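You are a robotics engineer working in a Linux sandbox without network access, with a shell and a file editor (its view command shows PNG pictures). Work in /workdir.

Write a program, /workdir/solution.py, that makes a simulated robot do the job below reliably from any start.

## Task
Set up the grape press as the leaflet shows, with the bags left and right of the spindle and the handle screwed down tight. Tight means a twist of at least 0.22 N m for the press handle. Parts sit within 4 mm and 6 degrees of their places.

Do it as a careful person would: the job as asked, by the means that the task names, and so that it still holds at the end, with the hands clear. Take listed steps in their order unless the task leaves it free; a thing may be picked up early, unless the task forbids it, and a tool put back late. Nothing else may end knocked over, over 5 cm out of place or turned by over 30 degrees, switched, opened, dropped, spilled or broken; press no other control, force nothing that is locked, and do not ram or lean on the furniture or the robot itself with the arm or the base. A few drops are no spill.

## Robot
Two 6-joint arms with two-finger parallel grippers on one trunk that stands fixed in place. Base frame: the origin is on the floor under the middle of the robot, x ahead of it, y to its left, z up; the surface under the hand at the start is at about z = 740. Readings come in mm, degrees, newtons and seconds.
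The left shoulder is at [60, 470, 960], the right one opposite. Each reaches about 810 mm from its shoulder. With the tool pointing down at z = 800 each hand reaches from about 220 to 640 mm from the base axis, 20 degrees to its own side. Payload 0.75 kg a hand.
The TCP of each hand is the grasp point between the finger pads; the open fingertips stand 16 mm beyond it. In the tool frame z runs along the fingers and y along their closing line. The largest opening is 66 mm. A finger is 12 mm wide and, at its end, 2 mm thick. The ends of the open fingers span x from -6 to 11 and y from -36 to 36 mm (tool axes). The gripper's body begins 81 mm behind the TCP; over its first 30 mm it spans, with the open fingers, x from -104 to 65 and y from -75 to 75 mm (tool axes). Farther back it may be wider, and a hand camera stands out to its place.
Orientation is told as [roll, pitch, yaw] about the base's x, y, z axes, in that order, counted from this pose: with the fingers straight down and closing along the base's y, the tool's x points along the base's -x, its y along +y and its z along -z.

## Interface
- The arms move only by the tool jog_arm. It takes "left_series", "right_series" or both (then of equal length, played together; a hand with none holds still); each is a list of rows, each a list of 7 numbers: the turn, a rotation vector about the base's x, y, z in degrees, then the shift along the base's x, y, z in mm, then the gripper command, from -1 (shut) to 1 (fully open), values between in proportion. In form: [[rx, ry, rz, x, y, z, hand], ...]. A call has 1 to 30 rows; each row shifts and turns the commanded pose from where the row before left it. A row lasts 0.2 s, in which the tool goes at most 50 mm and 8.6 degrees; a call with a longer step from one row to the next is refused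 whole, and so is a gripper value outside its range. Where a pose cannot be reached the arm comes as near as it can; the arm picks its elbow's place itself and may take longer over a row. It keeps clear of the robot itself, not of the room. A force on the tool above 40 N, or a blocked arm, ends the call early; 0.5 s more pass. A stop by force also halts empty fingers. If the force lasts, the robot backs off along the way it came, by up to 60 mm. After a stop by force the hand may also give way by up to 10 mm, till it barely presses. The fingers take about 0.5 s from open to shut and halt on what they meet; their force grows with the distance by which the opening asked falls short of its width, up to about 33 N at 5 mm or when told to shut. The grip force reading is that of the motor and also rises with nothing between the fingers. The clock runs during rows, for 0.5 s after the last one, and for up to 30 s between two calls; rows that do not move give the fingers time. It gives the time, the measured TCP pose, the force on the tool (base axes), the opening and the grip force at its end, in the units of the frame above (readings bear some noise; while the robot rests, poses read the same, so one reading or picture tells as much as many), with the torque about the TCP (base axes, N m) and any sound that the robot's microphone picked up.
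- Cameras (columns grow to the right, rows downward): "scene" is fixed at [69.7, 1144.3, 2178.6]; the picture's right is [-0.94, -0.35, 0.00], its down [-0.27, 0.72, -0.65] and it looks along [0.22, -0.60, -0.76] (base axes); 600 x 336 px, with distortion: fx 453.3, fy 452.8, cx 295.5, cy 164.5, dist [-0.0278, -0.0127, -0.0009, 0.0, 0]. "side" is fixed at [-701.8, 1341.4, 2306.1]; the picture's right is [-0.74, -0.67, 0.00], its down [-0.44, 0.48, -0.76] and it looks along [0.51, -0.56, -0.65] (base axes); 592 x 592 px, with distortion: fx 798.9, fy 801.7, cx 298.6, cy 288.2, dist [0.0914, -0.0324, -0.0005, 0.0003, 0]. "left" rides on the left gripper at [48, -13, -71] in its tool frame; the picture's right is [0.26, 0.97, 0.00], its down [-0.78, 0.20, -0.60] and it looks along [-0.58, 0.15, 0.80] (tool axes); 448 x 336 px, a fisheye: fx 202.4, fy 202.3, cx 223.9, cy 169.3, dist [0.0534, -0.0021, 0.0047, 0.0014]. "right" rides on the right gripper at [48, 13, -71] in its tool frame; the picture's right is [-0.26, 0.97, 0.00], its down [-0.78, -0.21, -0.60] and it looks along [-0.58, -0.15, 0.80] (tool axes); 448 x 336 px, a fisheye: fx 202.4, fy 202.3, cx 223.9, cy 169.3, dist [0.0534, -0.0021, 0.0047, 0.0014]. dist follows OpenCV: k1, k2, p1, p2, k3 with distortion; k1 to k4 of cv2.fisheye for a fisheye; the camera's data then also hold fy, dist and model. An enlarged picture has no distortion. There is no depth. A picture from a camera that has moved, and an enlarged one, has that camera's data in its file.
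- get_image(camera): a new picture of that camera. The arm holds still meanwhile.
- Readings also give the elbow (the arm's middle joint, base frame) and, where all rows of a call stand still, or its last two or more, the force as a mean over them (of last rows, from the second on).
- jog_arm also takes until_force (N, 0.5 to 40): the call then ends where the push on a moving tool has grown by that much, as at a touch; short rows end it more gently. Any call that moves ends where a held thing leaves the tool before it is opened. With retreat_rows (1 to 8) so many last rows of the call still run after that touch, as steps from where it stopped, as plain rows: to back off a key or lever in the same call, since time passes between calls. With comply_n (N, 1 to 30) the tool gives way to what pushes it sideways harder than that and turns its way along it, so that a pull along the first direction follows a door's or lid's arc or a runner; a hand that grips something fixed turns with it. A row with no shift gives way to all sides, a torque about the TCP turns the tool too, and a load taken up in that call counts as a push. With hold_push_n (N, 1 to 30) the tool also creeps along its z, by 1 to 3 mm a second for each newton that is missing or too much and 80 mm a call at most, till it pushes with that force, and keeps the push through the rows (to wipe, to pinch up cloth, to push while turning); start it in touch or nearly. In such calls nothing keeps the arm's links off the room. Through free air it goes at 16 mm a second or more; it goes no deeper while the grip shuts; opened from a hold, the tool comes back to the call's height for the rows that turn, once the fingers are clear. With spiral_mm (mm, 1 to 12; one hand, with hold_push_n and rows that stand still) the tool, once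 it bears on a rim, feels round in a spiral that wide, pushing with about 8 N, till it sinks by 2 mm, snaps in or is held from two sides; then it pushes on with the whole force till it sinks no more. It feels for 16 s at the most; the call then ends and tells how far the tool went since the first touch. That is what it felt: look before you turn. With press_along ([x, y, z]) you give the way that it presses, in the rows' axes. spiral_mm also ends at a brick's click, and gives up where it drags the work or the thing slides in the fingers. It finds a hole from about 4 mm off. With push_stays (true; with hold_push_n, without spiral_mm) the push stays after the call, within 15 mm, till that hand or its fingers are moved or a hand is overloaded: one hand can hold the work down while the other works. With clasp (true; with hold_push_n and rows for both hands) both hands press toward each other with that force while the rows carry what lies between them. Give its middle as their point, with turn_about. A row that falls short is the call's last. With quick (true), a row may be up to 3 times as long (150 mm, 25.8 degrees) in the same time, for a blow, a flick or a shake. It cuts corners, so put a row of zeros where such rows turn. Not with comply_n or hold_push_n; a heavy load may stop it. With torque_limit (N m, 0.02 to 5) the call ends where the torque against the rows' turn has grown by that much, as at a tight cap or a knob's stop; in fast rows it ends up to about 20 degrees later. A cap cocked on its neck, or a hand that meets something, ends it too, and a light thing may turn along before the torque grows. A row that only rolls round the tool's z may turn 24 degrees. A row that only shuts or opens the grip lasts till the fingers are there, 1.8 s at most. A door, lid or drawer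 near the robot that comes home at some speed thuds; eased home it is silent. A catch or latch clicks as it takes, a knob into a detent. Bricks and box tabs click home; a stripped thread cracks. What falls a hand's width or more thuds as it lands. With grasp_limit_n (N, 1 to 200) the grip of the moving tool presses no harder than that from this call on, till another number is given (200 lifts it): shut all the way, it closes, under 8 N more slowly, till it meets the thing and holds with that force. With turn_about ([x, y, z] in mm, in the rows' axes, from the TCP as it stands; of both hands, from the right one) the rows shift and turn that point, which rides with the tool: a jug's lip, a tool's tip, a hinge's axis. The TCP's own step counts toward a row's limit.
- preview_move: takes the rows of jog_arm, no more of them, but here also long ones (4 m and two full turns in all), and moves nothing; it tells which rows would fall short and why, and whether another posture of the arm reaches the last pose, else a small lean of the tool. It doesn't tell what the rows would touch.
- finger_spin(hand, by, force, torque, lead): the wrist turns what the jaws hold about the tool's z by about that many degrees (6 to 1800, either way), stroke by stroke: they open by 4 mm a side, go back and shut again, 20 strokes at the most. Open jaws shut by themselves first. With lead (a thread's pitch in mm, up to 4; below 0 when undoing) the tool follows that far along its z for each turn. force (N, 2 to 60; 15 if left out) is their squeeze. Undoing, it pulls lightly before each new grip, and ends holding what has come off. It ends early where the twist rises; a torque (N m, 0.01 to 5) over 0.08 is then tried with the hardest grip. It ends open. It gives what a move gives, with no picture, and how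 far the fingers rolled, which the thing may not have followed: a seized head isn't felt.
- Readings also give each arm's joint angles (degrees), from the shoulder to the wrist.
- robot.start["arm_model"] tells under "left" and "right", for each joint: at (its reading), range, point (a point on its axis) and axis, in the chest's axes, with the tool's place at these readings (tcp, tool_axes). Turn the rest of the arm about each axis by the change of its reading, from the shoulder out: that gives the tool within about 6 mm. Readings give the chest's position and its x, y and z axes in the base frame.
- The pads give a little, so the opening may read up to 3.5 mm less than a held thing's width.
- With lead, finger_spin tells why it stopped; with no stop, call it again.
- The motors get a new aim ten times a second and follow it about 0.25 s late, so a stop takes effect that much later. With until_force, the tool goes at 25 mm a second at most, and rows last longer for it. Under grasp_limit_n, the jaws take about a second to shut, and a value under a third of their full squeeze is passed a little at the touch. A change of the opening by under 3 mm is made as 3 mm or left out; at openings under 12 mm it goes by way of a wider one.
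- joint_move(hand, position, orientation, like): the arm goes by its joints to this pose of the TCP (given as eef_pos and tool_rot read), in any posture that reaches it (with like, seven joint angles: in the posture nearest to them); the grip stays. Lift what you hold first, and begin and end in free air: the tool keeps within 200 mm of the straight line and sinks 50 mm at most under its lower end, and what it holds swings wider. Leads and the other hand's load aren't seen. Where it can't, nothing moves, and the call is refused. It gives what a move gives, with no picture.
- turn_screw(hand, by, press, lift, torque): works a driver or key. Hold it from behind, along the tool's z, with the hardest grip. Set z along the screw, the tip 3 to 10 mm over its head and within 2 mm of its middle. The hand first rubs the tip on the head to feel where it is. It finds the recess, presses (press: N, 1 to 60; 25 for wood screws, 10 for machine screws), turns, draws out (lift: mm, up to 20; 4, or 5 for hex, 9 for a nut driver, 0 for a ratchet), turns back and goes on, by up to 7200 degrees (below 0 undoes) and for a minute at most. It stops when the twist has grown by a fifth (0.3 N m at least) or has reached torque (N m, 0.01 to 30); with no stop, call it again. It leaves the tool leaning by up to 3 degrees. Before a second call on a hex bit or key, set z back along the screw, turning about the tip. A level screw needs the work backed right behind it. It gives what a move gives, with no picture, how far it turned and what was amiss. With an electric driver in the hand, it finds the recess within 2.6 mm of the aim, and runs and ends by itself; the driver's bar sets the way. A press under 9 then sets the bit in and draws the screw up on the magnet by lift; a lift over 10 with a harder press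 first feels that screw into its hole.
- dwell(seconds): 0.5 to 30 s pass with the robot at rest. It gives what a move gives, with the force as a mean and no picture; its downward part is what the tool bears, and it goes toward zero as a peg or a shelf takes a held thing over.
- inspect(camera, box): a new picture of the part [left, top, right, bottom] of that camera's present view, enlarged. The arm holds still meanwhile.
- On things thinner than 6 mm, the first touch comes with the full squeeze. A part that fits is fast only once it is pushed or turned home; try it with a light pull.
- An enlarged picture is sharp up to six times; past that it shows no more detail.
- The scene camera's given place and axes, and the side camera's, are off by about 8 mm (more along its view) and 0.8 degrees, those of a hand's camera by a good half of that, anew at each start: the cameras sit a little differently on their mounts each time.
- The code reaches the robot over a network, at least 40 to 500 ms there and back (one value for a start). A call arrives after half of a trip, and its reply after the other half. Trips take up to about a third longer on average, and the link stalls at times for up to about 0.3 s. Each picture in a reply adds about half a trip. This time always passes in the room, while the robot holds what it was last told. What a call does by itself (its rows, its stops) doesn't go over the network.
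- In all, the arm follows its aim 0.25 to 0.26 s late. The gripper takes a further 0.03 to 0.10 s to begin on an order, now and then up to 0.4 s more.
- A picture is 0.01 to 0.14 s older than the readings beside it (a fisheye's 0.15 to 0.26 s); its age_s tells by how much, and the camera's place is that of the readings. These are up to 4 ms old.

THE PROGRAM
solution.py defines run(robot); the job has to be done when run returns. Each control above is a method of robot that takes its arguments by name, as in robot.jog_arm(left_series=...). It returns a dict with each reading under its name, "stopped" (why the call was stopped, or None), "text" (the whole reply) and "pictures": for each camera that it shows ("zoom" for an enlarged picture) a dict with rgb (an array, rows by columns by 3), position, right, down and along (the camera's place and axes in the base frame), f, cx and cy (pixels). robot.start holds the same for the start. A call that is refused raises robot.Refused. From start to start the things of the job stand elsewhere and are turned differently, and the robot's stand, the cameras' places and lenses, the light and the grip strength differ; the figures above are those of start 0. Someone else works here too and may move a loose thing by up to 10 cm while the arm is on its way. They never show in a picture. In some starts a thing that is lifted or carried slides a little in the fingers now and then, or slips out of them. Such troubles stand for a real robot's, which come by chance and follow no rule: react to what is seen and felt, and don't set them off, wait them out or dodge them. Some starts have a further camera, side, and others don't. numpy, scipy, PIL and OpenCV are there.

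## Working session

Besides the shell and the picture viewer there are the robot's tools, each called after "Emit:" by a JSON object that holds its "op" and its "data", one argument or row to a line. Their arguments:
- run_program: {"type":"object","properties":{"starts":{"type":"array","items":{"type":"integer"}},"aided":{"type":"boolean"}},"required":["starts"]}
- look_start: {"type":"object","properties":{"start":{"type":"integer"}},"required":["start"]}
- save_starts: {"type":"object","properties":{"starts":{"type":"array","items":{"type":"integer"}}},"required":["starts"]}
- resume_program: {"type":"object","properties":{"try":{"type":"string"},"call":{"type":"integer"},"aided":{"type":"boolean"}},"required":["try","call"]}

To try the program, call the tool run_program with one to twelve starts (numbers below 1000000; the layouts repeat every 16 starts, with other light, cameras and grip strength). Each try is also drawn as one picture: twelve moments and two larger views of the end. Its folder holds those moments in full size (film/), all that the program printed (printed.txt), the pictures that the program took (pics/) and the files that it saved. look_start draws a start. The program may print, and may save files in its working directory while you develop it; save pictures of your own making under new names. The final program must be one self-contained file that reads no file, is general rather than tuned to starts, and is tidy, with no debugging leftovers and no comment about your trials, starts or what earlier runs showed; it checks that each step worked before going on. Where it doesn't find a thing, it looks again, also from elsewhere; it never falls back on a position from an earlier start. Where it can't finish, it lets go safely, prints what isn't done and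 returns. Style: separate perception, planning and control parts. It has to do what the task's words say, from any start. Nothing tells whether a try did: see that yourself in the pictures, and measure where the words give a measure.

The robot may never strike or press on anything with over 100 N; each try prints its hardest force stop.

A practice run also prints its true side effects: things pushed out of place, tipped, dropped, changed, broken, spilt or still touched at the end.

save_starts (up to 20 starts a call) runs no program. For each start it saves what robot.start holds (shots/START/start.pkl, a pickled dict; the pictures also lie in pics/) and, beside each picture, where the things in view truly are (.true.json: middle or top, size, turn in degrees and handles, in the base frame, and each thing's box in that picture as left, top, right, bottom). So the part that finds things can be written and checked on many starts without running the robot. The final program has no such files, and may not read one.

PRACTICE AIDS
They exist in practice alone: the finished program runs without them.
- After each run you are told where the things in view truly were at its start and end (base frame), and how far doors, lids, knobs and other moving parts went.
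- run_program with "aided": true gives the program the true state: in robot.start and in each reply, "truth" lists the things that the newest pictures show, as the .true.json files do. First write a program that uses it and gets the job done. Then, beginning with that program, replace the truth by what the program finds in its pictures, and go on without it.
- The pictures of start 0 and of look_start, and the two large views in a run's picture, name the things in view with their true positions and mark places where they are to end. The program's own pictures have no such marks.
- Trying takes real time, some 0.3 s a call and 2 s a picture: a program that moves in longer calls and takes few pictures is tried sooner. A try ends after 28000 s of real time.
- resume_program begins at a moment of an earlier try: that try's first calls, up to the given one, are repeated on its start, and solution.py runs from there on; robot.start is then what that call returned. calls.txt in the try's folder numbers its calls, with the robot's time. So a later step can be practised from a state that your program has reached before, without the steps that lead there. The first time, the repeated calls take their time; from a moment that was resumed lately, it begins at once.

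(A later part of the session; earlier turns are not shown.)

View /workdir/view/a.png

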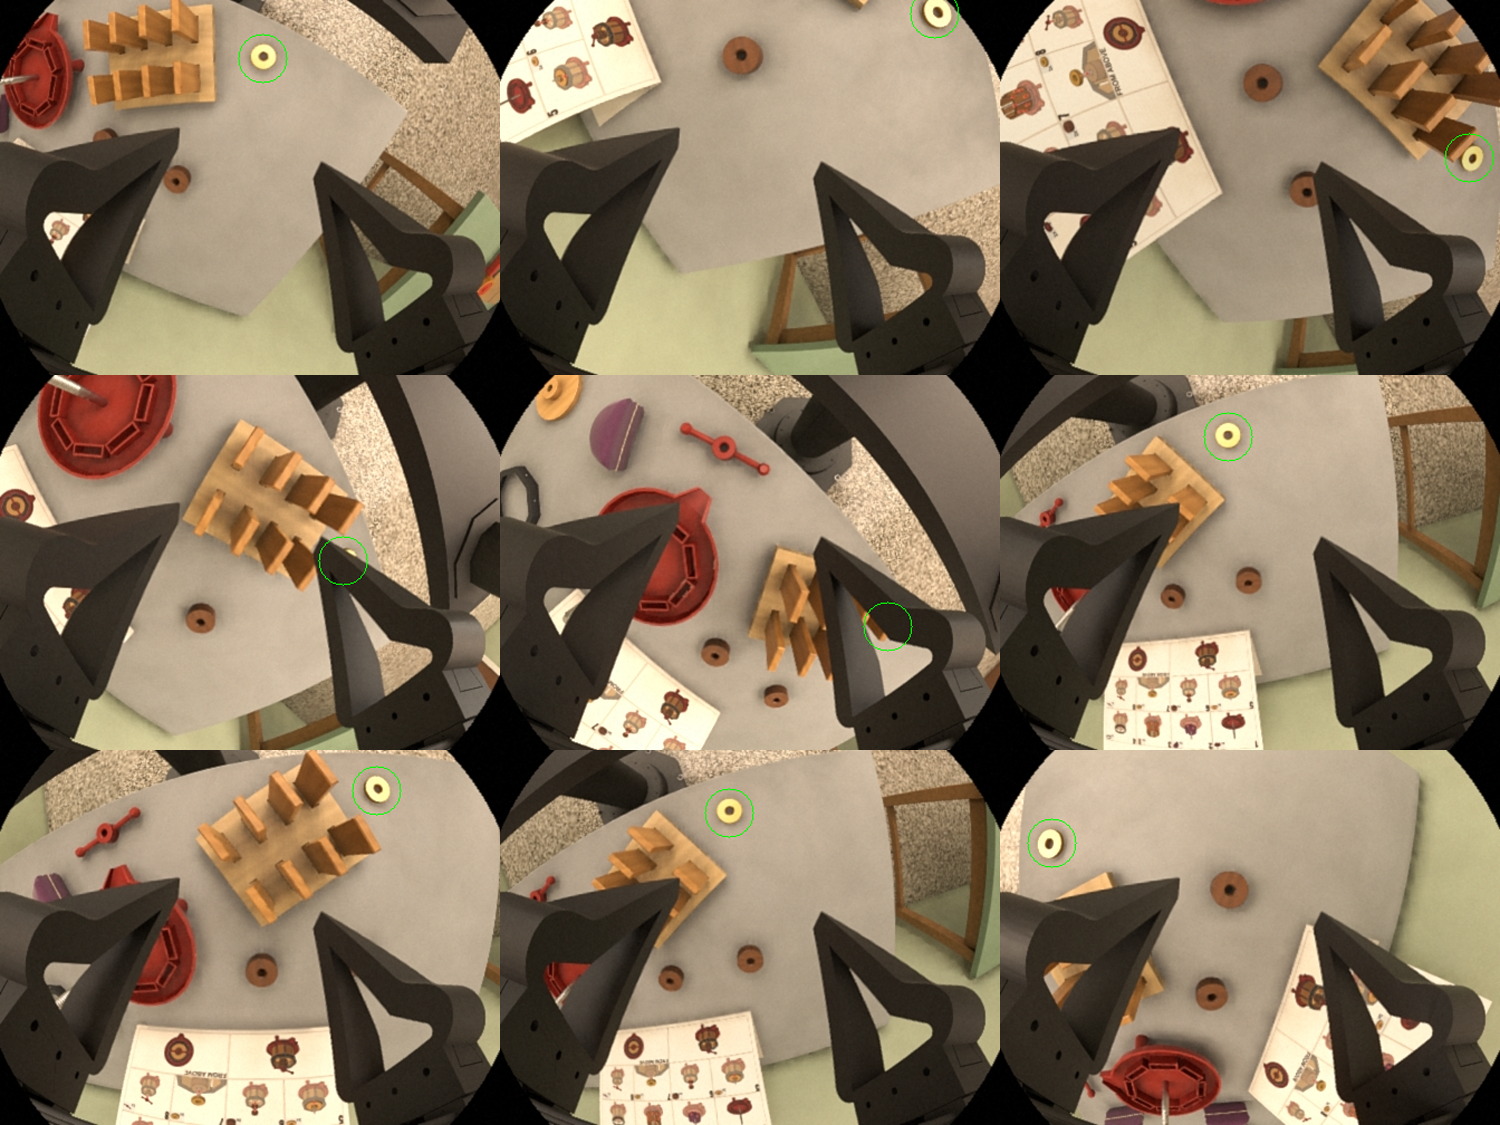

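```bash
cd /workdir; wc -l src/*; cat src/30_parts.py src/40_perception.py
```

```text
   220 src/10_geometry.py
   156 src/20_robot_model.py
   224 src/30_parts.py
   221 src/40_perception.py
   109 src/45_detection.py
   351 src/50_planning.py
   268 src/60_control.py
   226 src/70_workcell.py
   260 src/75_handling.py
    95 src/77_winding.py
   161 src/80_task.py
  2291 total


# ======================================================================================
# Models of the press and its parts
# ======================================================================================

TABLE_Z = 740.0
TABLE_EDGE = -235.0  # along x, from the middle of the base
# Heights in the base's own frame, whose origin lies on the table under the spindle.
DISH_FLOOR, SOCKET_TOP, THREAD_START, SPINDLE_TIP = 40.0, 60.0, 208.5, 221.7
SOCKET_APOTHEM = 66.7
HOOP_DEPTH = 19.0  # how far the staves reach into the hoop
THREAD_PITCH, BAR_HEIGHT = 3.0, 18.0  # the latter over the handle's underside
RACK_FLOOR, RACK_TOP = 6.0, 24.0
RACK_SLOTS = [shift(x, y, RACK_FLOOR) for x in (-66, -22, 22, 66) for y in (-40, 40)]
PAD = np.array([1.5, 0.0, 11.0])  # where the fingertips bear, in the tool frame


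class Grasp:
    """A way to hold a part: the tool's pose in the part's frame and the width between the pads."""

    def __init__(self, pose, width, cost=0.0):
        self.pose, self.width, self.cost = pose, width, cost


def pinch(pad, toward, tilt, roll, width, cost=0.0):
    """The grasp with the pads at a point and the fingers tilted from straight down toward an azimuth."""
    pose = shift(*pad) @ turn(2, toward) @ turn(1, -tilt) @ TOOL_DOWN @ turn(2, roll) @ shift(*-PAD)
    return Grasp(pose, width, cost + 0.01 * tilt)


def pad_height(lowest, tilt):
    """Height of the pads when the fingertips' lowest corner is at the given height."""
    return lowest + 5 * np.cos(np.radians(tilt)) + 5.5 * np.sin(np.radians(tilt))


def leanings(most, step=5):
    return itertools.product(range(0, most + 1, step), (0, 180))


class Kind:
    """What is known about a sort of part; its origin is the middle of its underside."""

    def __init__(self, name, solids, edges=(), grasps=(), symmetry=1, most_drop=0.0, pick_gap=14.0, release_gap=8.0,
                 shell=None, roughness=0.25, leans=(0,), tows=()):
        self.name, self.solids, self.grasps, self.leans = name, solids, list(grasps), leans
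        self.tows = self.grasps + list(tows)  # the grasps that are good enough to drag it over the table
        self.shell, self.roughness = shell or solids, roughness  # what the eye sees of it, and how closely
        self.edges = np.vstack([np.empty((0, 13)), *edges])
        self.symmetry, self.round = symmetry, symmetry > 8
        self.turns = turn(2, np.arange(symmetry) * 360.0 / symmetry)
        self.most_drop, self.pick_gap, self.release_gap = most_drop, pick_gap, release_gap
        self.corners = np.vstack([solid.corners for solid in solids])
        self.height = self.corners[:, 2].max()
        self.middle = np.array([0, 0, self.height / 2])
        self.radius = np.linalg.norm(self.corners - self.middle, axis=1).max()

    def points(self):
        """Points that cover the part, and the opening of a ring."""
        points = np.vstack([solid.surface(12) for solid in ([Solid(self.corners)] if self.symmetry == 8 else self.solids)])
        return points[np.unique(np.floor(points / 10), axis=0, return_index=True)[1]]


def stave_kind():
    body = loft(rectangle(3.5, 19.5, 0), rectangle(5, 21, 1.5), rectangle(5, 21, 113.5), rectangle(3.5, 19.5, 115))
    grasps = []
    for tilt, roll in leanings(85):
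        for depth in (17, 11):
            shallow = 0.06 * (17 - depth)
            grasps.append(pinch((0, -6 * np.sin(np.radians(tilt)), 115 - depth), 90, tilt, roll, 10, shallow))
            grasps.append(pinch((0, 0, 115 - depth), 0, tilt, roll, 42, shallow + 0.3))
        if tilt >= 70:
            grasps.append(pinch((-2, 0, 106), 0, tilt, roll, 42, 1.0))
    return Kind("stave", [body], [solid_edges(body, 2)], grasps, symmetry=2, most_drop=15)


BAG_RADIUS, BAG_CENTRE = 54.0, -31.0


def segment(radius, chord, z, centre=BAG_CENTRE + 1.1):
    """Outline of a circle cut off at some distance from its centre."""
    half_angle = np.degrees(np.arccos(chord / radius))
    return polar(radius, np.linspace(-half_angle, half_angle, 25), z) + [centre, 0, 0]


def bag_kind():
    body = loft(*(segment(BAG_RADIUS, 8, z, BAG_CENTRE) for z in (0, 70)))
    cloth = loft(segment(48.7, 9.7, 0), segment(50.7, 7, 10), segment(52.5, 6.7, 25), segment(53, 6.6, 50),
                 segment(51.7, 6.8, 60), segment(45.7, 11, 69.5))
    edges = [solid_edges(cloth, 2, creases=False), cord_edges(segment(53.8, 6, 34.5), 0.9, 2.5)]
    grasps = []
    for (tilt, roll), sense, lowest, aside in itertools.product(leanings(65), (-1, 1), (48, 54, 59), (8, 14, 19)):
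        thickness = np.sqrt(BAG_RADIUS ** 2 - aside ** 2) + BAG_CENTRE + 23
        grasps.append(pinch((thickness / 2 - 23, -sense * aside, pad_height(lowest, tilt)), 90 * sense, tilt, roll,
                            thickness, 0.03 * aside + 0.05 * (lowest - 48)))
    return Kind("bag", [body], edges, grasps, most_drop=14, pick_gap=18, release_gap=5, shell=[cloth], roughness=0.7,
                leans=tuple(range(-24, 25, 6)))


def hoop_kind():
    walls = [loft(*(octagon(apothem, z)[[i - 1, i]] for apothem, z in ((76, 0), (73, 0), (76, 22), (62.8, 22), (62.8, 19))))
             for i in range(8)]
    edges = [solid_edges(loft(octagon(76, 0), octagon(76, 22)), 3), rim_edges(octagon(62.8, 22), 3)]
    grasps = [pinch((69.25, 0, pad_height(10, tilt)), 90 * sense, tilt, roll, 13.5)
              for (tilt, roll), sense in itertools.product(leanings(60), (-1, 1))]
    return Kind("hoop", walls, edges, grasps, symmetry=8, most_drop=16, pick_gap=18)


def round_kind(name, layers, mouth, lowest, most_drop):
    """A part turned about its bore, from (radius, bottom, top, bevel) layers; it is held by the top one."""
    solids = [disc(*layer) for layer in layers]
    radius, _, top, _ = layers[-1]
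    edges = [solid_edges(solid, layers[0][0] / 18) for solid in solids]
    edges += [rim_edges(circle(mouth, top), 1.5), rim_edges(circle(7, top + 7 - mouth), 1.5)]
    grasps = [pinch((0, 0, pad_height(lowest, tilt)), 0, tilt, roll, 2 * radius) for tilt, roll in leanings(60)]
    return Kind(name, solids, edges, grasps, symmetry=24, most_drop=most_drop)


def handle_kind():
    along_x = shift(z=BAR_HEIGHT) @ turn(1, 90)
    arms = [Solid(apply(along_x, np.vstack([circle(4.5, sense * end, 24) for end in (15, 58)]))) for sense in (-1, 1)]
    ball = np.vstack([circle(9.2 * np.cos(slope), 9.2 * np.sin(slope), 16) for slope in np.radians(range(-60, 61, 30))])
    solids = [disc(17, 0, 22, 0.8), *arms, *(Solid(ball + [sense * 64.2, 0, BAR_HEIGHT]) for sense in (-1, 1))]
    edges = [solid_edges(solid, 1.5, creases=solid is solids[0]) for solid in solids] + [rim_edges(circle(8, 22), 1.5)]

    def clear_of(bodies, grasps):
        fingers = GRIPPER["left"].points(grasps[0].width)
        return [grasp for grasp in grasps if min(body.clearance(apply(grasp.pose, fingers)) for body in bodies) > 1.5]

    by_hub = [pinch((0, 0, pad_height(5, tilt)), toward, tilt, roll, 34, 0.01 * abs(toward))
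              for tilt, roll in leanings(60) for toward in range(-50, 51, 10)]
    by_bar = [Grasp(shift(z=BAR_HEIGHT) @ turn(0, lean) @ pinch((reach, 0, -3), toward, tilt, roll, 9).pose, 9,
                    0.01 * (reach + tilt + abs(lean)))
              for tilt, roll in leanings(45, 15) for toward in (0, 180) for reach in (32, 45) for lean in range(-45, 46, 15)]
    return Kind("handle", solids, edges, clear_of(solids[1:], by_hub), symmetry=2,
                tows=clear_of([solids[0], *solids[3:]], by_bar))


def base_kind():
    dish = loft(circle(101.2, 38, 90), circle(104.85, 56, 90))
    spindle = loft(circle(6, DISH_FLOOR, 24), circle(6, SPINDLE_TIP - 6, 24), circle(4, SPINDLE_TIP, 24))
    spout = loft(*(np.array([[-95, -27, z], [-95, 27, z], [-129, -14, z], [-129, 14, z]]) for z in (36, 56)))
    socket = np.vstack([rim_edges(rectangle(6.83 + wall, 22.7 + wall, SOCKET_TOP), 4) for wall in (-1.4, 1.4)])
    sockets = [placed_edges(socket, turn(2, 45 * i) @ shift(x=SOCKET_APOTHEM)) for i in range(8)]
    rim = solid_edges(dish, 4, creases=False)
    rim = rim[(rim[:, 0] > -95) & (np.abs(rim[:, 5]) < 0.5)]
    collar = loft(octagon(75, DISH_FLOOR), octagon(75, SOCKET_TOP - 0.5))
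    return Kind("base", [dish, collar, spout, spindle], [rim, solid_edges(spindle, 4, creases=False), *sockets])


def rack_kinds():
    plate = loft(rectangle(92, 80, 0), rectangle(92, 80, RACK_TOP))
    staves = [Solid(apply(slot, STAVE.corners)) for slot in RACK_SLOTS]
    full = Kind("rack of staves", [plate, *staves], [placed_edges(STAVE.edges, slot) for slot in RACK_SLOTS], symmetry=2)
    return Kind("rack", [plate], [solid_edges(plate, 4)], symmetry=2), full


STAVE, BAG, HOOP, HANDLE = stave_kind(), bag_kind(), hoop_kind(), handle_kind()
BOARD = round_kind("board", [(57, 0, 14, 1), (20, 14, 30, 1)], mouth=7.6, lowest=17, most_drop=30)
SPACER = round_kind("spacer", [(26, 0, 24, 0.8)], mouth=8.9, lowest=5, most_drop=20)
WASHER = round_kind("washer", [(21, 0, 9, 0.8)], mouth=8.8, lowest=1, most_drop=10)
BASE, (RACK, FULL_RACK) = base_kind(), rack_kinds()
LEAFLET = Kind("leaflet", [box((x, 450), (-265, 265), (0, z)) for x, z in ((190, 70), (210, 150), (235, 240), (260, 330))])
STAND = Kind("robot stand", [box((-100, 185), (-640, 640), (0, 105))])
UNSEEN = Kind("unseen things", [box((230, 900), (-800, 800), (0, 240)), box((690, 900), (-800, 800), (0, 330))])
MOVED = Kind("parts that someone may have moved", [box((-250, 300), (-680, 680), (0, 60))])
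CLUTTER = Kind("unseen parts", [box((-250, 300), (-680, 680), (0, 125))])


class Place:
    """A pose at which to set a part down. From mouth above it on, a socket or the spindle leaves little room.

    On the way down to the mouth the part keeps aside, along its own x. A place with play does not centre the part.
    """

    def __init__(self, kind, pose, mouth=0.0, aside=0.0, yaws=(0,), play=False):
        self.kind, self.pose, self.mouth, self.yaws, self.play = kind, pose, mouth, np.array(yaws), play
        self.poses, self.detour = pose @ turn(2, self.yaws), shift(*aside * pose[:3, 0])
        self.snug = mouth > 0 and not aside

    def miss(self, pose):
        """Distance and angle by which a pose of the part is off this place."""
        relative = inverse(self.pose) @ pose
        yaw = 0.0 if self.kind.round else np.abs(wrap(heading(relative[:3, 0]) - self.yaws, 360 / self.kind.symmetry)).min()
        return (np.linalg.norm(apply(relative, self.kind.middle) - self.kind.middle),
                np.hypot(yaw, angle_between(relative[:3, 2], UP)))


def leaflet_places(base):
    """The places of the parts in the leaflet's order, far staves first; the handle's is where the thread begins."""
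    depth = SOCKET_TOP - DISH_FLOOR
    places = [Place(BAG, base @ turn(2, yaw) @ shift(x=-BAG_CENTRE, z=DISH_FLOOR), depth, aside=20) for yaw in (90, -90)]
    places += [Place(STAVE, base @ turn(2, yaw) @ shift(x=SOCKET_APOTHEM, z=DISH_FLOOR), depth)
               for yaw in (0, -45, 45, -90, 90, -135, 135, 180)]
    places.append(Place(HOOP, base @ shift(z=DISH_FLOOR + STAVE.height - HOOP_DEPTH), HOOP_DEPTH, play=True))
    level = DISH_FLOOR + BAG.height
    for kind in (BOARD, SPACER, SPACER, WASHER):
        places.append(Place(kind, base @ shift(z=level), SPINDLE_TIP - level))
        level += kind.height
    return places + [Place(HANDLE, base @ shift(z=THREAD_START), SPINDLE_TIP - THREAD_START, yaws=range(0, 180, 15))]


def upright(pose, level):
    """The pose of a part that stands on a level."""
    return shift(pose[0, 3], pose[1, 3], level) @ turn(2, heading(pose[:3, 0]))


class Thing:
    """A part as the robot believes it to lie."""

    def __init__(self, kind, pose):
        self.kind, self.pose = kind, pose
        self.in_place = self.lost = False

    def found_at(self, pose):
        on_table = pose[2, 3] < TABLE_Z + 3 and angle_between(pose[:3, 2], UP) < 5
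        self.pose, self.lost = upright(pose, TABLE_Z) if on_table else pose, False

    def middle(self):
        return apply(self.pose, self.kind.middle)

    def solids(self):
        return [(solid, self.pose) for solid in self.kind.solids]


# ======================================================================================
# Perception
# ======================================================================================

class View:
    """A picture, the pose of the camera that took it, and the solids known to be in its way."""

    def __init__(self, picture, pose, screens=()):
        self.picture, self.rgb, self.pose, self.screens = picture, picture["rgb"], pose, list(screens)
        self.focal = np.array([picture["f"], picture.get("fy", picture["f"])])
        self.centre = np.array([picture["cx"], picture["cy"]])
        self.fisheye = np.array(picture["dist"][:4]) if picture.get("model") == "fisheye" else None
        self.size = np.array(self.rgb.shape[1::-1])
        self.doubt = None  # how far the camera may be from its pose along each axis, where that matters

    @property
    def eye(self):
        return self.pose[:3, 3]

    def behind(self, screens):
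        """The same view with more things known to be in its way."""
        return View(self.picture, self.pose, self.screens + screens)

    def bend(self, angle):
        return angle * np.polyval(np.append(self.fisheye[::-1], 1), angle ** 2)

    def project(self, points):
        local = (points - self.eye) @ self.pose[:3, :3]
        if self.fisheye is None:
            scale = 1 / np.maximum(local[..., 2], 1e-3)
        else:
            radius = np.hypot(local[..., 0], local[..., 1]) + 1e-9
            scale = self.bend(np.minimum(np.arctan2(radius, local[..., 2]), 1.6)) / radius
        return local[..., :2] * scale[..., None] * self.focal + self.centre

    def rays(self, pixels):
        flat = (np.asarray(pixels, float) - self.centre) / self.focal
        radius = np.linalg.norm(flat, axis=-1, keepdims=True) + 1e-9
        table = np.linspace(0, 1.5, 300)
        angle = np.arctan(radius) if self.fisheye is None else np.interp(radius, self.bend(table), table)
        return np.concatenate([flat / radius * np.sin(angle), np.cos(angle)], -1) @ self.pose[:3, :3].T

    def on_level(self, pixels, z):
        rays = self.rays(pixels)
        return self.eye + rays * (z - self.eye[2]) / np.minimum(rays[..., 2:], -1e-3)

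    def frames(self, pixels, border=3):
        inside = ((pixels >= border) & (pixels <= self.size - 1 - border)).all(-1)
        return inside if self.fisheye is None else inside & (np.linalg.norm(pixels - self.centre, axis=-1) < 235)

    def smooth(self):
        return cv2.GaussianBlur(self.rgb.astype(np.float32), (0, 0), 0.8)

    def clear(self):
        """Mask of the pixels whose line of sight reaches the table."""
        pixels = np.dstack(np.meshgrid(*(np.arange(1.5, size, 4) for size in self.size)))
        behind = hidden(self.eye, self.on_level(pixels, TABLE_Z).reshape(-1, 3), self.screens, 2.0)
        mask = self.frames(pixels, 0) & ~behind.reshape(pixels.shape[:2])
        return cv2.resize(mask.astype(np.float32), tuple(map(int, self.size)))

    def tints(self):
        """Logarithms of red over green, blue over green, and green, each against the table's."""
        pixels = np.dstack(np.meshgrid(*(np.arange(0, size, 4) for size in self.size)))
        x, y, _ = np.moveaxis(self.on_level(pixels, TABLE_Z), -1, 0)
        table = (self.clear[::4, ::4] > 0.9) & (x > 320) & (x < 700) & (np.abs(y) < 550)
        colours = self.smooth[::4, ::4][table] if table.sum() > 50 else self.smooth.reshape(-1, 3)
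        red, green, blue = np.moveaxis(np.log((self.smooth + 4) / (np.median(colours, 0) + 4)), -1, 0)
        return np.dstack([red - green, blue - green, green])

    def edge_maps(self):
        """Edge strength and direction (as a vector of doubled angle), ever more blurred."""
        gx, gy = (contrast(cv2.Sobel(self.smooth, -1, *order) / 4, self.smooth) for order in ((1, 0), (0, 1)))
        field = np.dstack([(gx * gx - gy * gy).sum(2), 2 * (gx * gy).sum(2)])
        energy = (gx * gx + gy * gy).sum(2)
        floor = 0.04 ** 2 + 4 * np.median(energy) + 0.7 * cv2.GaussianBlur(energy, (0, 0), 1.5)
        field /= (energy + floor)[..., None]
        return {blur: cv2.GaussianBlur(field, (0, 0), blur) for blur in (1, 2, 4, 8)}


def contrast(change, colour):
    """A colour change relative to the brightness, with changes of hue counted double."""
    tone = unit(colour + 10)
    lighter = np.sum(change * tone, -1, keepdims=True) * tone
    return (2 * change - lighter) / (np.linalg.norm(colour, axis=-1, keepdims=True) + 40)


def sample(image, pixels):
    grid = pixels.reshape(len(pixels), -1, 2).astype(np.float32)
    values = cv2.remap(image, grid, None, cv2.INTER_LINEAR, borderMode=cv2.BORDER_REPLICATE)
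    return values.reshape(pixels.shape[:-1] + image.shape[2:])


def hidden(eye, points, screens, grow):
    result = np.zeros(len(points), bool)
    for solid, pose in screens:
        back = inverse(pose)
        result |= solid.blocks(apply(back, eye), apply(back, points), grow)
    return result


def facing_edges(kind, pose, eye):
    """The edges of a part that show from the eye if nothing else is in the way."""
    edges = placed_edges(kind.edges, pose)
    front = np.einsum("nfk,nk->nf", edges[:, 6:12].reshape(-1, 2, 3), eye - edges[:, :3]) > 0
    edges = edges[(front[:, 0] != front[:, 1]) | (front.all(1) & (edges[:, 12] > 0))]
    return edges[~hidden(eye, edges[:, :3], [(solid, pose) for solid in kind.shell], -0.3)]


NUDGE = 0.01  # of the prior spread, for derivatives


class Trace:
    """A part's visible edges in one view, and how they move there with each of the nudges."""

    def __init__(self, view, kind, pose, nudges, most=500):
        edges = facing_edges(kind, pose, view.eye)
        edges = edges[view.frames(view.project(edges[:, :3]))]
        edges = edges[~hidden(view.eye, edges[:, :3], view.screens, 2.0)]
        edges = edges[::max(1, len(edges) // most)]
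        self.view, self.points = view, edges[:, :3]
        self.pixels = view.project(self.points)
        self.tangents = unit(view.project(self.points + 0.1 * edges[:, 3:6]) - self.pixels)
        self.normals = self.tangents[:, ::-1] * [-1, 1]
        self.motion = (view.project(apply(nudges, self.points)) - self.pixels) / NUDGE
        self.across = np.einsum("knc,nc->nk", self.motion, self.normals)
        self.slack = max(1.0, kind.roughness * view.focal[0] / np.linalg.norm(apply(pose, kind.middle) - view.eye))  # pixels

    def support(self, guesses, blur, stride):
        """How well the picture's edges agree with each guess."""
        pixels = self.pixels[::stride] + np.tensordot(guesses, self.motion[:, ::stride], 1)
        nx, ny = self.normals[::stride].T
        field = sample(self.view.edge_maps[blur], pixels)
        return field[..., 0] @ (nx * nx - ny * ny) + field[..., 1] @ (2 * nx * ny)

    def nearest_edges(self, reach):
        """For each point the offset across it to the best edge nearby, and that edge's strength."""
        steps = np.arange(-reach - 1, reach + 1.1, 0.5)
        grid = (self.pixels[:, None, None] + self.normals[:, None, None] * steps[:, None, None]
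                + self.tangents[:, None, None] * np.arange(-3, 3.1, 1.5)[:, None])
        colours = sample(self.view.smooth, grid).mean(2)
        strength = np.linalg.norm(contrast(colours[:, 2:] - colours[:, :-2], colours.mean(1, keepdims=True)), axis=-1)
        before, peak, after = strength[:, :-2], strength[:, 1:-1], strength[:, 2:]
        steps = steps[2:-2]
        merit = np.where((peak >= before) & (peak >= after), np.sqrt(peak) / (1 + (steps / reach) ** 2), 0)
        best = np.arange(len(merit)), merit.argmax(1)
        fine = 0.25 * (before[best] - after[best]) / np.minimum(before[best] - 2 * peak[best] + after[best], -1e-9)
        return steps[best[1]] + np.clip(fine, -0.5, 0.5), peak[best] * (merit[best] > 0)


class Fit:
    """A measured pose, the share and number of edge points found where it puts them, and its doubt."""

    def __init__(self, pose, share=0.0, count=0, doubt=np.full(6, np.inf)):
        self.pose, self.share, self.count, self.doubt = pose, share, count, doubt


def search_pose(traces, rng, swarm=1200):
    """The best-supported guess, in units of the spread, by a swarm that closes in on it."""
    across = np.vstack([trace.across for trace in traces])
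    stiffness, size = across.T @ across / len(across), across.shape[1]
    stride = max(1, len(across) // 200)
    guesses = rng.normal(size=(swarm, size)) * rng.choice([0.5, 1.2], (swarm, 1))
    blurs = [blur for blur in (8, 4, 4, 2, 2, 1, 1) if blur <= max(2, np.sqrt(np.trace(stiffness)) / 2)]
    for blur in blurs:
        support = sum(trace.support(guesses, blur, stride) for trace in traces)
        merit = support / max(support.max(), 1e-6) - 0.012 * (guesses ** 2).sum(1)
        elite = guesses[np.argsort(-merit)[:swarm // 20]]
        scatter = np.linalg.cholesky(np.linalg.inv(4 * np.eye(size) + 3 * stiffness / blur ** 2))
        guesses = np.vstack([elite, np.repeat(elite, 19, 0) + rng.normal(size=(19 * len(elite), size)) @ scatter.T])
    return guesses[0]


def fit_pose(kind, pose, views, spread, frame=None, seed=0):
    """Match a part's edges to the views. Spread: the prior turns and shifts in the frame's axes."""
    frame = pose @ shift(*kind.middle) if frame is None else frame
    spread, doubted = np.array(spread, float), [view for view in views if view.doubt is not None]
    x = np.zeros(6 + 3 * len(doubted))

    def seen_from(view, x):
        """The part's pose as one view has it: each doubted view has a shift of its own."""
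        moved = frame @ screw(x[:6] * spread) @ inverse(frame) @ pose
        return shift(*x[6:].reshape(-1, 3)[doubted.index(view)] * view.doubt) @ moved if view in doubted else moved

    def trace_in(view):
        now = seen_from(view, x)
        return Trace(view, kind, now, np.array([seen_from(view, x + step) for step in NUDGE * np.eye(len(x))]) @ inverse(now))

    for reach in (None, 3, 2, 1.5):
        traces = [trace for trace in map(trace_in, views) if len(trace.points) >= 12]
        if not traces:
            return Fit(pose)
        if reach is None:
            x = search_pose(traces, np.random.default_rng(seed))
            continue
        offsets, strengths = map(np.concatenate, zip(*(trace.nearest_edges(reach * trace.slack) for trace in traces)))
        slack = np.concatenate([np.full(len(trace.points), trace.slack) for trace in traces])
        offsets, across = offsets / slack, np.vstack([trace.across for trace in traces]) / slack[:, None]
        trust, step = strengths ** 2 / (strengths ** 2 + 0.025 ** 2), np.zeros(len(x))
        for _ in range(4):
            weights = trust / (1 + ((offsets - across @ step) / (reach / 3)) ** 2) / 1.5 ** 2
            information = across.T @ (across * weights[:, None]) + np.eye(len(x))
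            step = np.linalg.solve(information, across.T @ (weights * offsets) - x)
        x = x + step
    good = (np.abs(offsets - across @ step) < 1.0) & (strengths > 0.015)
    return Fit(rigid(seen_from(None, x)), good.mean(), good.sum(), np.sqrt(np.diag(np.linalg.inv(information)))[:6] * spread)


def best_fit(kind, pose, views, spread, frame=None, widenings=(1, 2, 4)):
    """Fit with ever wider priors until most of the edges are found."""
    fits = []
    for seed, widening in enumerate(widenings):
        fits.append(fit_pose(kind, pose, views, widening * np.array(spread), frame, seed))
        if fits[-1].share > 0.78:
            break
    return max(fits, key=lambda fit: fit.share - 0.03 * fits.index(fit))
```

```bash
cd /workdir; cat src/45_detection.py; cat dev/exp.py
```

```text
def find_base(view):
    """Rough place of the base's middle: the big red disc. None if the view shows none."""
    rgb = view.smooth + 6
    red = (rgb[..., 0] > 1.8 * rgb[..., 1]) & (rgb[..., 0] > 1.6 * rgb[..., 2]) & (rgb[..., 2] > 0.62 * rgb[..., 1])
    x, y = np.mgrid[250:800:4, -450:450:4]
    places = np.dstack([x, y, np.full(x.shape, TABLE_Z + 50)])
    radius = 4 * np.hypot(*np.mgrid[-32:33, -32:33])
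    template = (radius < 104) - 0.5 * ((radius >= 112) & (radius < 128))
    match = cv2.filter2D(sample(red.astype(np.float32), view.project(places)), -1, template / (radius < 104).sum(),
                         borderType=cv2.BORDER_CONSTANT)
    return places.reshape(-1, 3)[match.argmax()] if match.max() > 0.4 else None


class Look:
    """A part's tint (see View.tints), how much that varies, and two heights between which it is a prism."""

    def __init__(self, tint, spread, levels):
        self.tint, self.spread, self.levels = np.float32(tint), np.float32(spread), levels

    def likeness(self, view):
        return np.clip(2 - np.linalg.norm((view.tints - self.tint) / self.spread, axis=-1), 0, 1)


LOOKS = {FULL_RACK: Look((0.22, -0.40, -0.4), (0.14, 0.22, 1.2), (4, 20)),
         STAVE: Look((0.30, -0.50, -0.5), (0.11, 0.18, 1.2), (35, 105)),
         BAG: Look((0.34, 0.27, -0.7), (0.18, 0.16, 1.2), (10, 62)),
         HOOP: Look((0.0, 0.0, -1.1), (0.12, 0.12, 0.42), (17, 21)),
         BOARD: Look((0.24, -0.38, 0.0), (0.10, 0.13, 1.0), (3, 11)),
         SPACER: Look((0.30, -0.23, -0.5), (0.10, 0.11, 1.0), (4, 21)),
         WASHER: Look((0.13, -0.66, 0.1), (0.14, 0.22, 1.2), (3, 8)),
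         HANDLE: Look((0.68, -0.05, -0.7), (0.28, 0.15, 1.2), (16, 20))}
PLAN_CELL = 3.0


def plan_of(look, views, cells):
    """For each cell of the table, how much the column over it has this look; 0.3 where none sees it."""
    total, weight = np.full(cells.shape[:2], 0.003), np.full(cells.shape[:2], 0.01)
    for view in views:
        pixels = [view.project(cells + level * UP) for level in look.levels]
        seen = np.min([sample(view.clear, p) * view.frames(p) for p in pixels], 0) > 0.9
        likeness = look.likeness(view)
        total += seen * np.min([sample(likeness, p) for p in pixels], 0)
        weight += seen
    return (total / weight).astype(np.float32)


def footprint_template(kind, pose):
    """Weights that reward a plan for filling the part's footprint and for leaving its surround empty."""
    half = int((kind.radius + 18) / PLAN_CELL)
    mask = np.zeros((2 * half + 1,) * 2, np.uint8)
    for solid in kind.solids:
        corners = apply(pose, solid.corners)[:, 1::-1] / PLAN_CELL + half
        cv2.fillConvexPoly(mask, cv2.convexHull(np.round(16 * corners).astype(np.int32)), 1, shift=4)
    surround = cv2.dilate(mask, cv2.getStructuringElement(cv2.MORPH_ELLIPSE, (9, 9))) - mask
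    return (mask / mask.sum() - 0.7 * (surround / surround.sum())).astype(np.float32)


def spot(kind, views, low, high, count=1):
    """Up to count parts of a kind that stand on the table within a rectangle, as fits, best first."""
    x, y = np.mgrid[low[0]:high[0]:PLAN_CELL, low[1]:high[1]:PLAN_CELL]
    cells = np.dstack([x, y, np.full(x.shape, TABLE_Z)])
    plan = plan_of(LOOKS[kind], views, cells)
    turns = turn(2, np.arange(0, 360 / kind.symmetry, 15 if kind.round else 7.5))
    scores = np.array([cv2.filter2D(plan, -1, footprint_template(kind, pose), borderType=cv2.BORDER_CONSTANT)
                       for pose in turns])
    found = []
    while len(found) < count and scores.max() > 0.3:
        which, i, j = np.unravel_index(scores.argmax(), scores.shape)
        fit = fit_pose(kind, shift(*cells[i, j]) @ turns[which], views, [0.01, 0.01, 6, 4, 4, 0.01])
        fit.score = scores.max()  # DEV
        scores[:, np.hypot(x - x[i, j], y - y[i, j]) < max(45, 0.9 * kind.radius)] = 0
        if fit.share > 0.3:
            found.append(fit)
    return found


class Sighting:
    """The base as one hand's camera saw it at known joint readings."""

    def __init__(self, hand, readings, view, fit):
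        self.hand, self.readings = hand, readings
        self.seen = inverse(view.pose) @ fit.pose @ shift(z=SOCKET_TOP)
        self.doubt = np.hypot(fit.doubt, [0.07] * 3 + [0.4] * 3)


def calibrate(models, base, sightings):
    """The arm models and the base's pose that explain the sightings best."""
    def unpack(x):
        fitted = {hand: ArmModel(hand, models[hand].nominal_mount, x[18 * i:18 * i + 18] * ArmModel.SPREAD)
                  for i, hand in enumerate(HANDS)}
        return fitted, shift(x[36], x[37], TABLE_Z) @ turn(2, x[38])

    def residuals(x):
        fitted, pose = unpack(x)
        rows = []
        for hand, model in fitted.items():
            own = [sighting for sighting in sightings if sighting.hand == hand]
            if own:
                cameras = model.camera(model.true_joints(np.array([sighting.readings for sighting in own])))
                miss = inverse(pose @ shift(z=SOCKET_TOP)) @ cameras @ np.array([sighting.seen for sighting in own])
                rows.append(np.c_[rotation_vector(miss), miss[:, :3, 3]] / [sighting.doubt for sighting in own])
        return np.r_[np.vstack(rows).ravel(), x[:36], x[38] / 3]

    x = np.r_[np.concatenate([models[hand].errors / ArmModel.SPREAD for hand in HANDS]), base[:2, 3], heading(base[:, 0])]
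    x = robust_fit(residuals, x, 6 * len(sightings), scale=30, iterations=2)
    x = robust_fit(residuals, x, 6 * len(sightings), scale=3, iterations=2)
    return unpack(x)
from lib import *
import lib, harness as H, traceback, time, os, re, sys, contextlib
def start_number(): return int(re.search(r'start(\d+)',os.getcwd()).group(1))
def truth(robot,word):
    print('   TRUTH',[(t['name'],t['centre'],t['yaw'],t.get('tilt')) for t in robot.truth or [] if word in t['name']])
@contextlib.contextmanager
def session(robot,tail=2):
    """logs go to log.txt; only the last lines are printed"""
    out=sys.stdout; sys.stdout=open('log.txt','w',buffering=1)
    try: yield H.Proxy(robot)
    except Exception: traceback.print_exc(file=sys.stdout)
    finally:
        H.dump(); sys.stdout.close(); sys.stdout=out
        print(''.join(l[:160].rstrip()+'\n' for l in open('log.txt').readlines()[::-1][:tail][::-1]))
def begin(robot):
    c=Workcell(robot); c.wake(); c.calibrate_arms(); print('base',c.base[:3,3].round(1)); c.survey(); H.save('survey',robot,c); return c
def parts(robot,c,indices):
    a=Assembly(c); places=leaflet_places(c.base)
    for i in indices:
        print('==',i)
        a.install(places[i],lambda:a.rests(places[i].kind,places[i+1:]))
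        H.save(f'done{i}',robot,c)
    return a
def checkpoints(robot):
    lib.CHECKPOINT=lambda name,a: H.save(name,robot,a)
def full(robot):
    with session(robot) as robot:
        checkpoints(robot); lib.run(robot)
def resume(robot,path,fix=None):
    with session(robot) as robot:
        checkpoints(robot); a=H.load(path,robot)
        if isinstance(a,Workcell):
            c=a; a=Assembly(c); a.done=[t for t in c.things if t.in_place]
        a.failures,a.option=0,None
        if not hasattr(a.cell,'vacated'): a.cell.vacated=[]
        for arm in a.cell.arms.values():
            arm.model.awkward=[]; arm.synchronised=getattr(arm,'synchronised',True)
        if fix: fix(a)
        try: a.build(); print('The press is set up.')
        except (Trouble,GiveUp) as e: print('Not done',e)
        a.cell.persist(a.withdraw)
def late(robot,run,ck,call,fix=None):
    """resume at a call after a checkpoint: the last installed thing is taken from the last fit before it"""
    def patch(a):
        u=H.U(open(f'/workdir/runs/{run}/fits.pk','rb')); u.robot=None
        a.done[-1].pose=[f for f in u.load() if f['n']<=call and f['kind'] is a.done[-1].kind][-1]['fit']
        for arm in a.cell.arms.values():
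            arm.robot.n=call; arm.take_readings(robot.start); arm.aim=arm.resting_aim(); arm.synchronised=False; arm.trim[:]=0
            arm.grip=2*arm.opening/66-1
        truth(arm.robot,'bag')
        if fix: fix(a)
    resume(robot,f'{run}/{ck}',patch)
```

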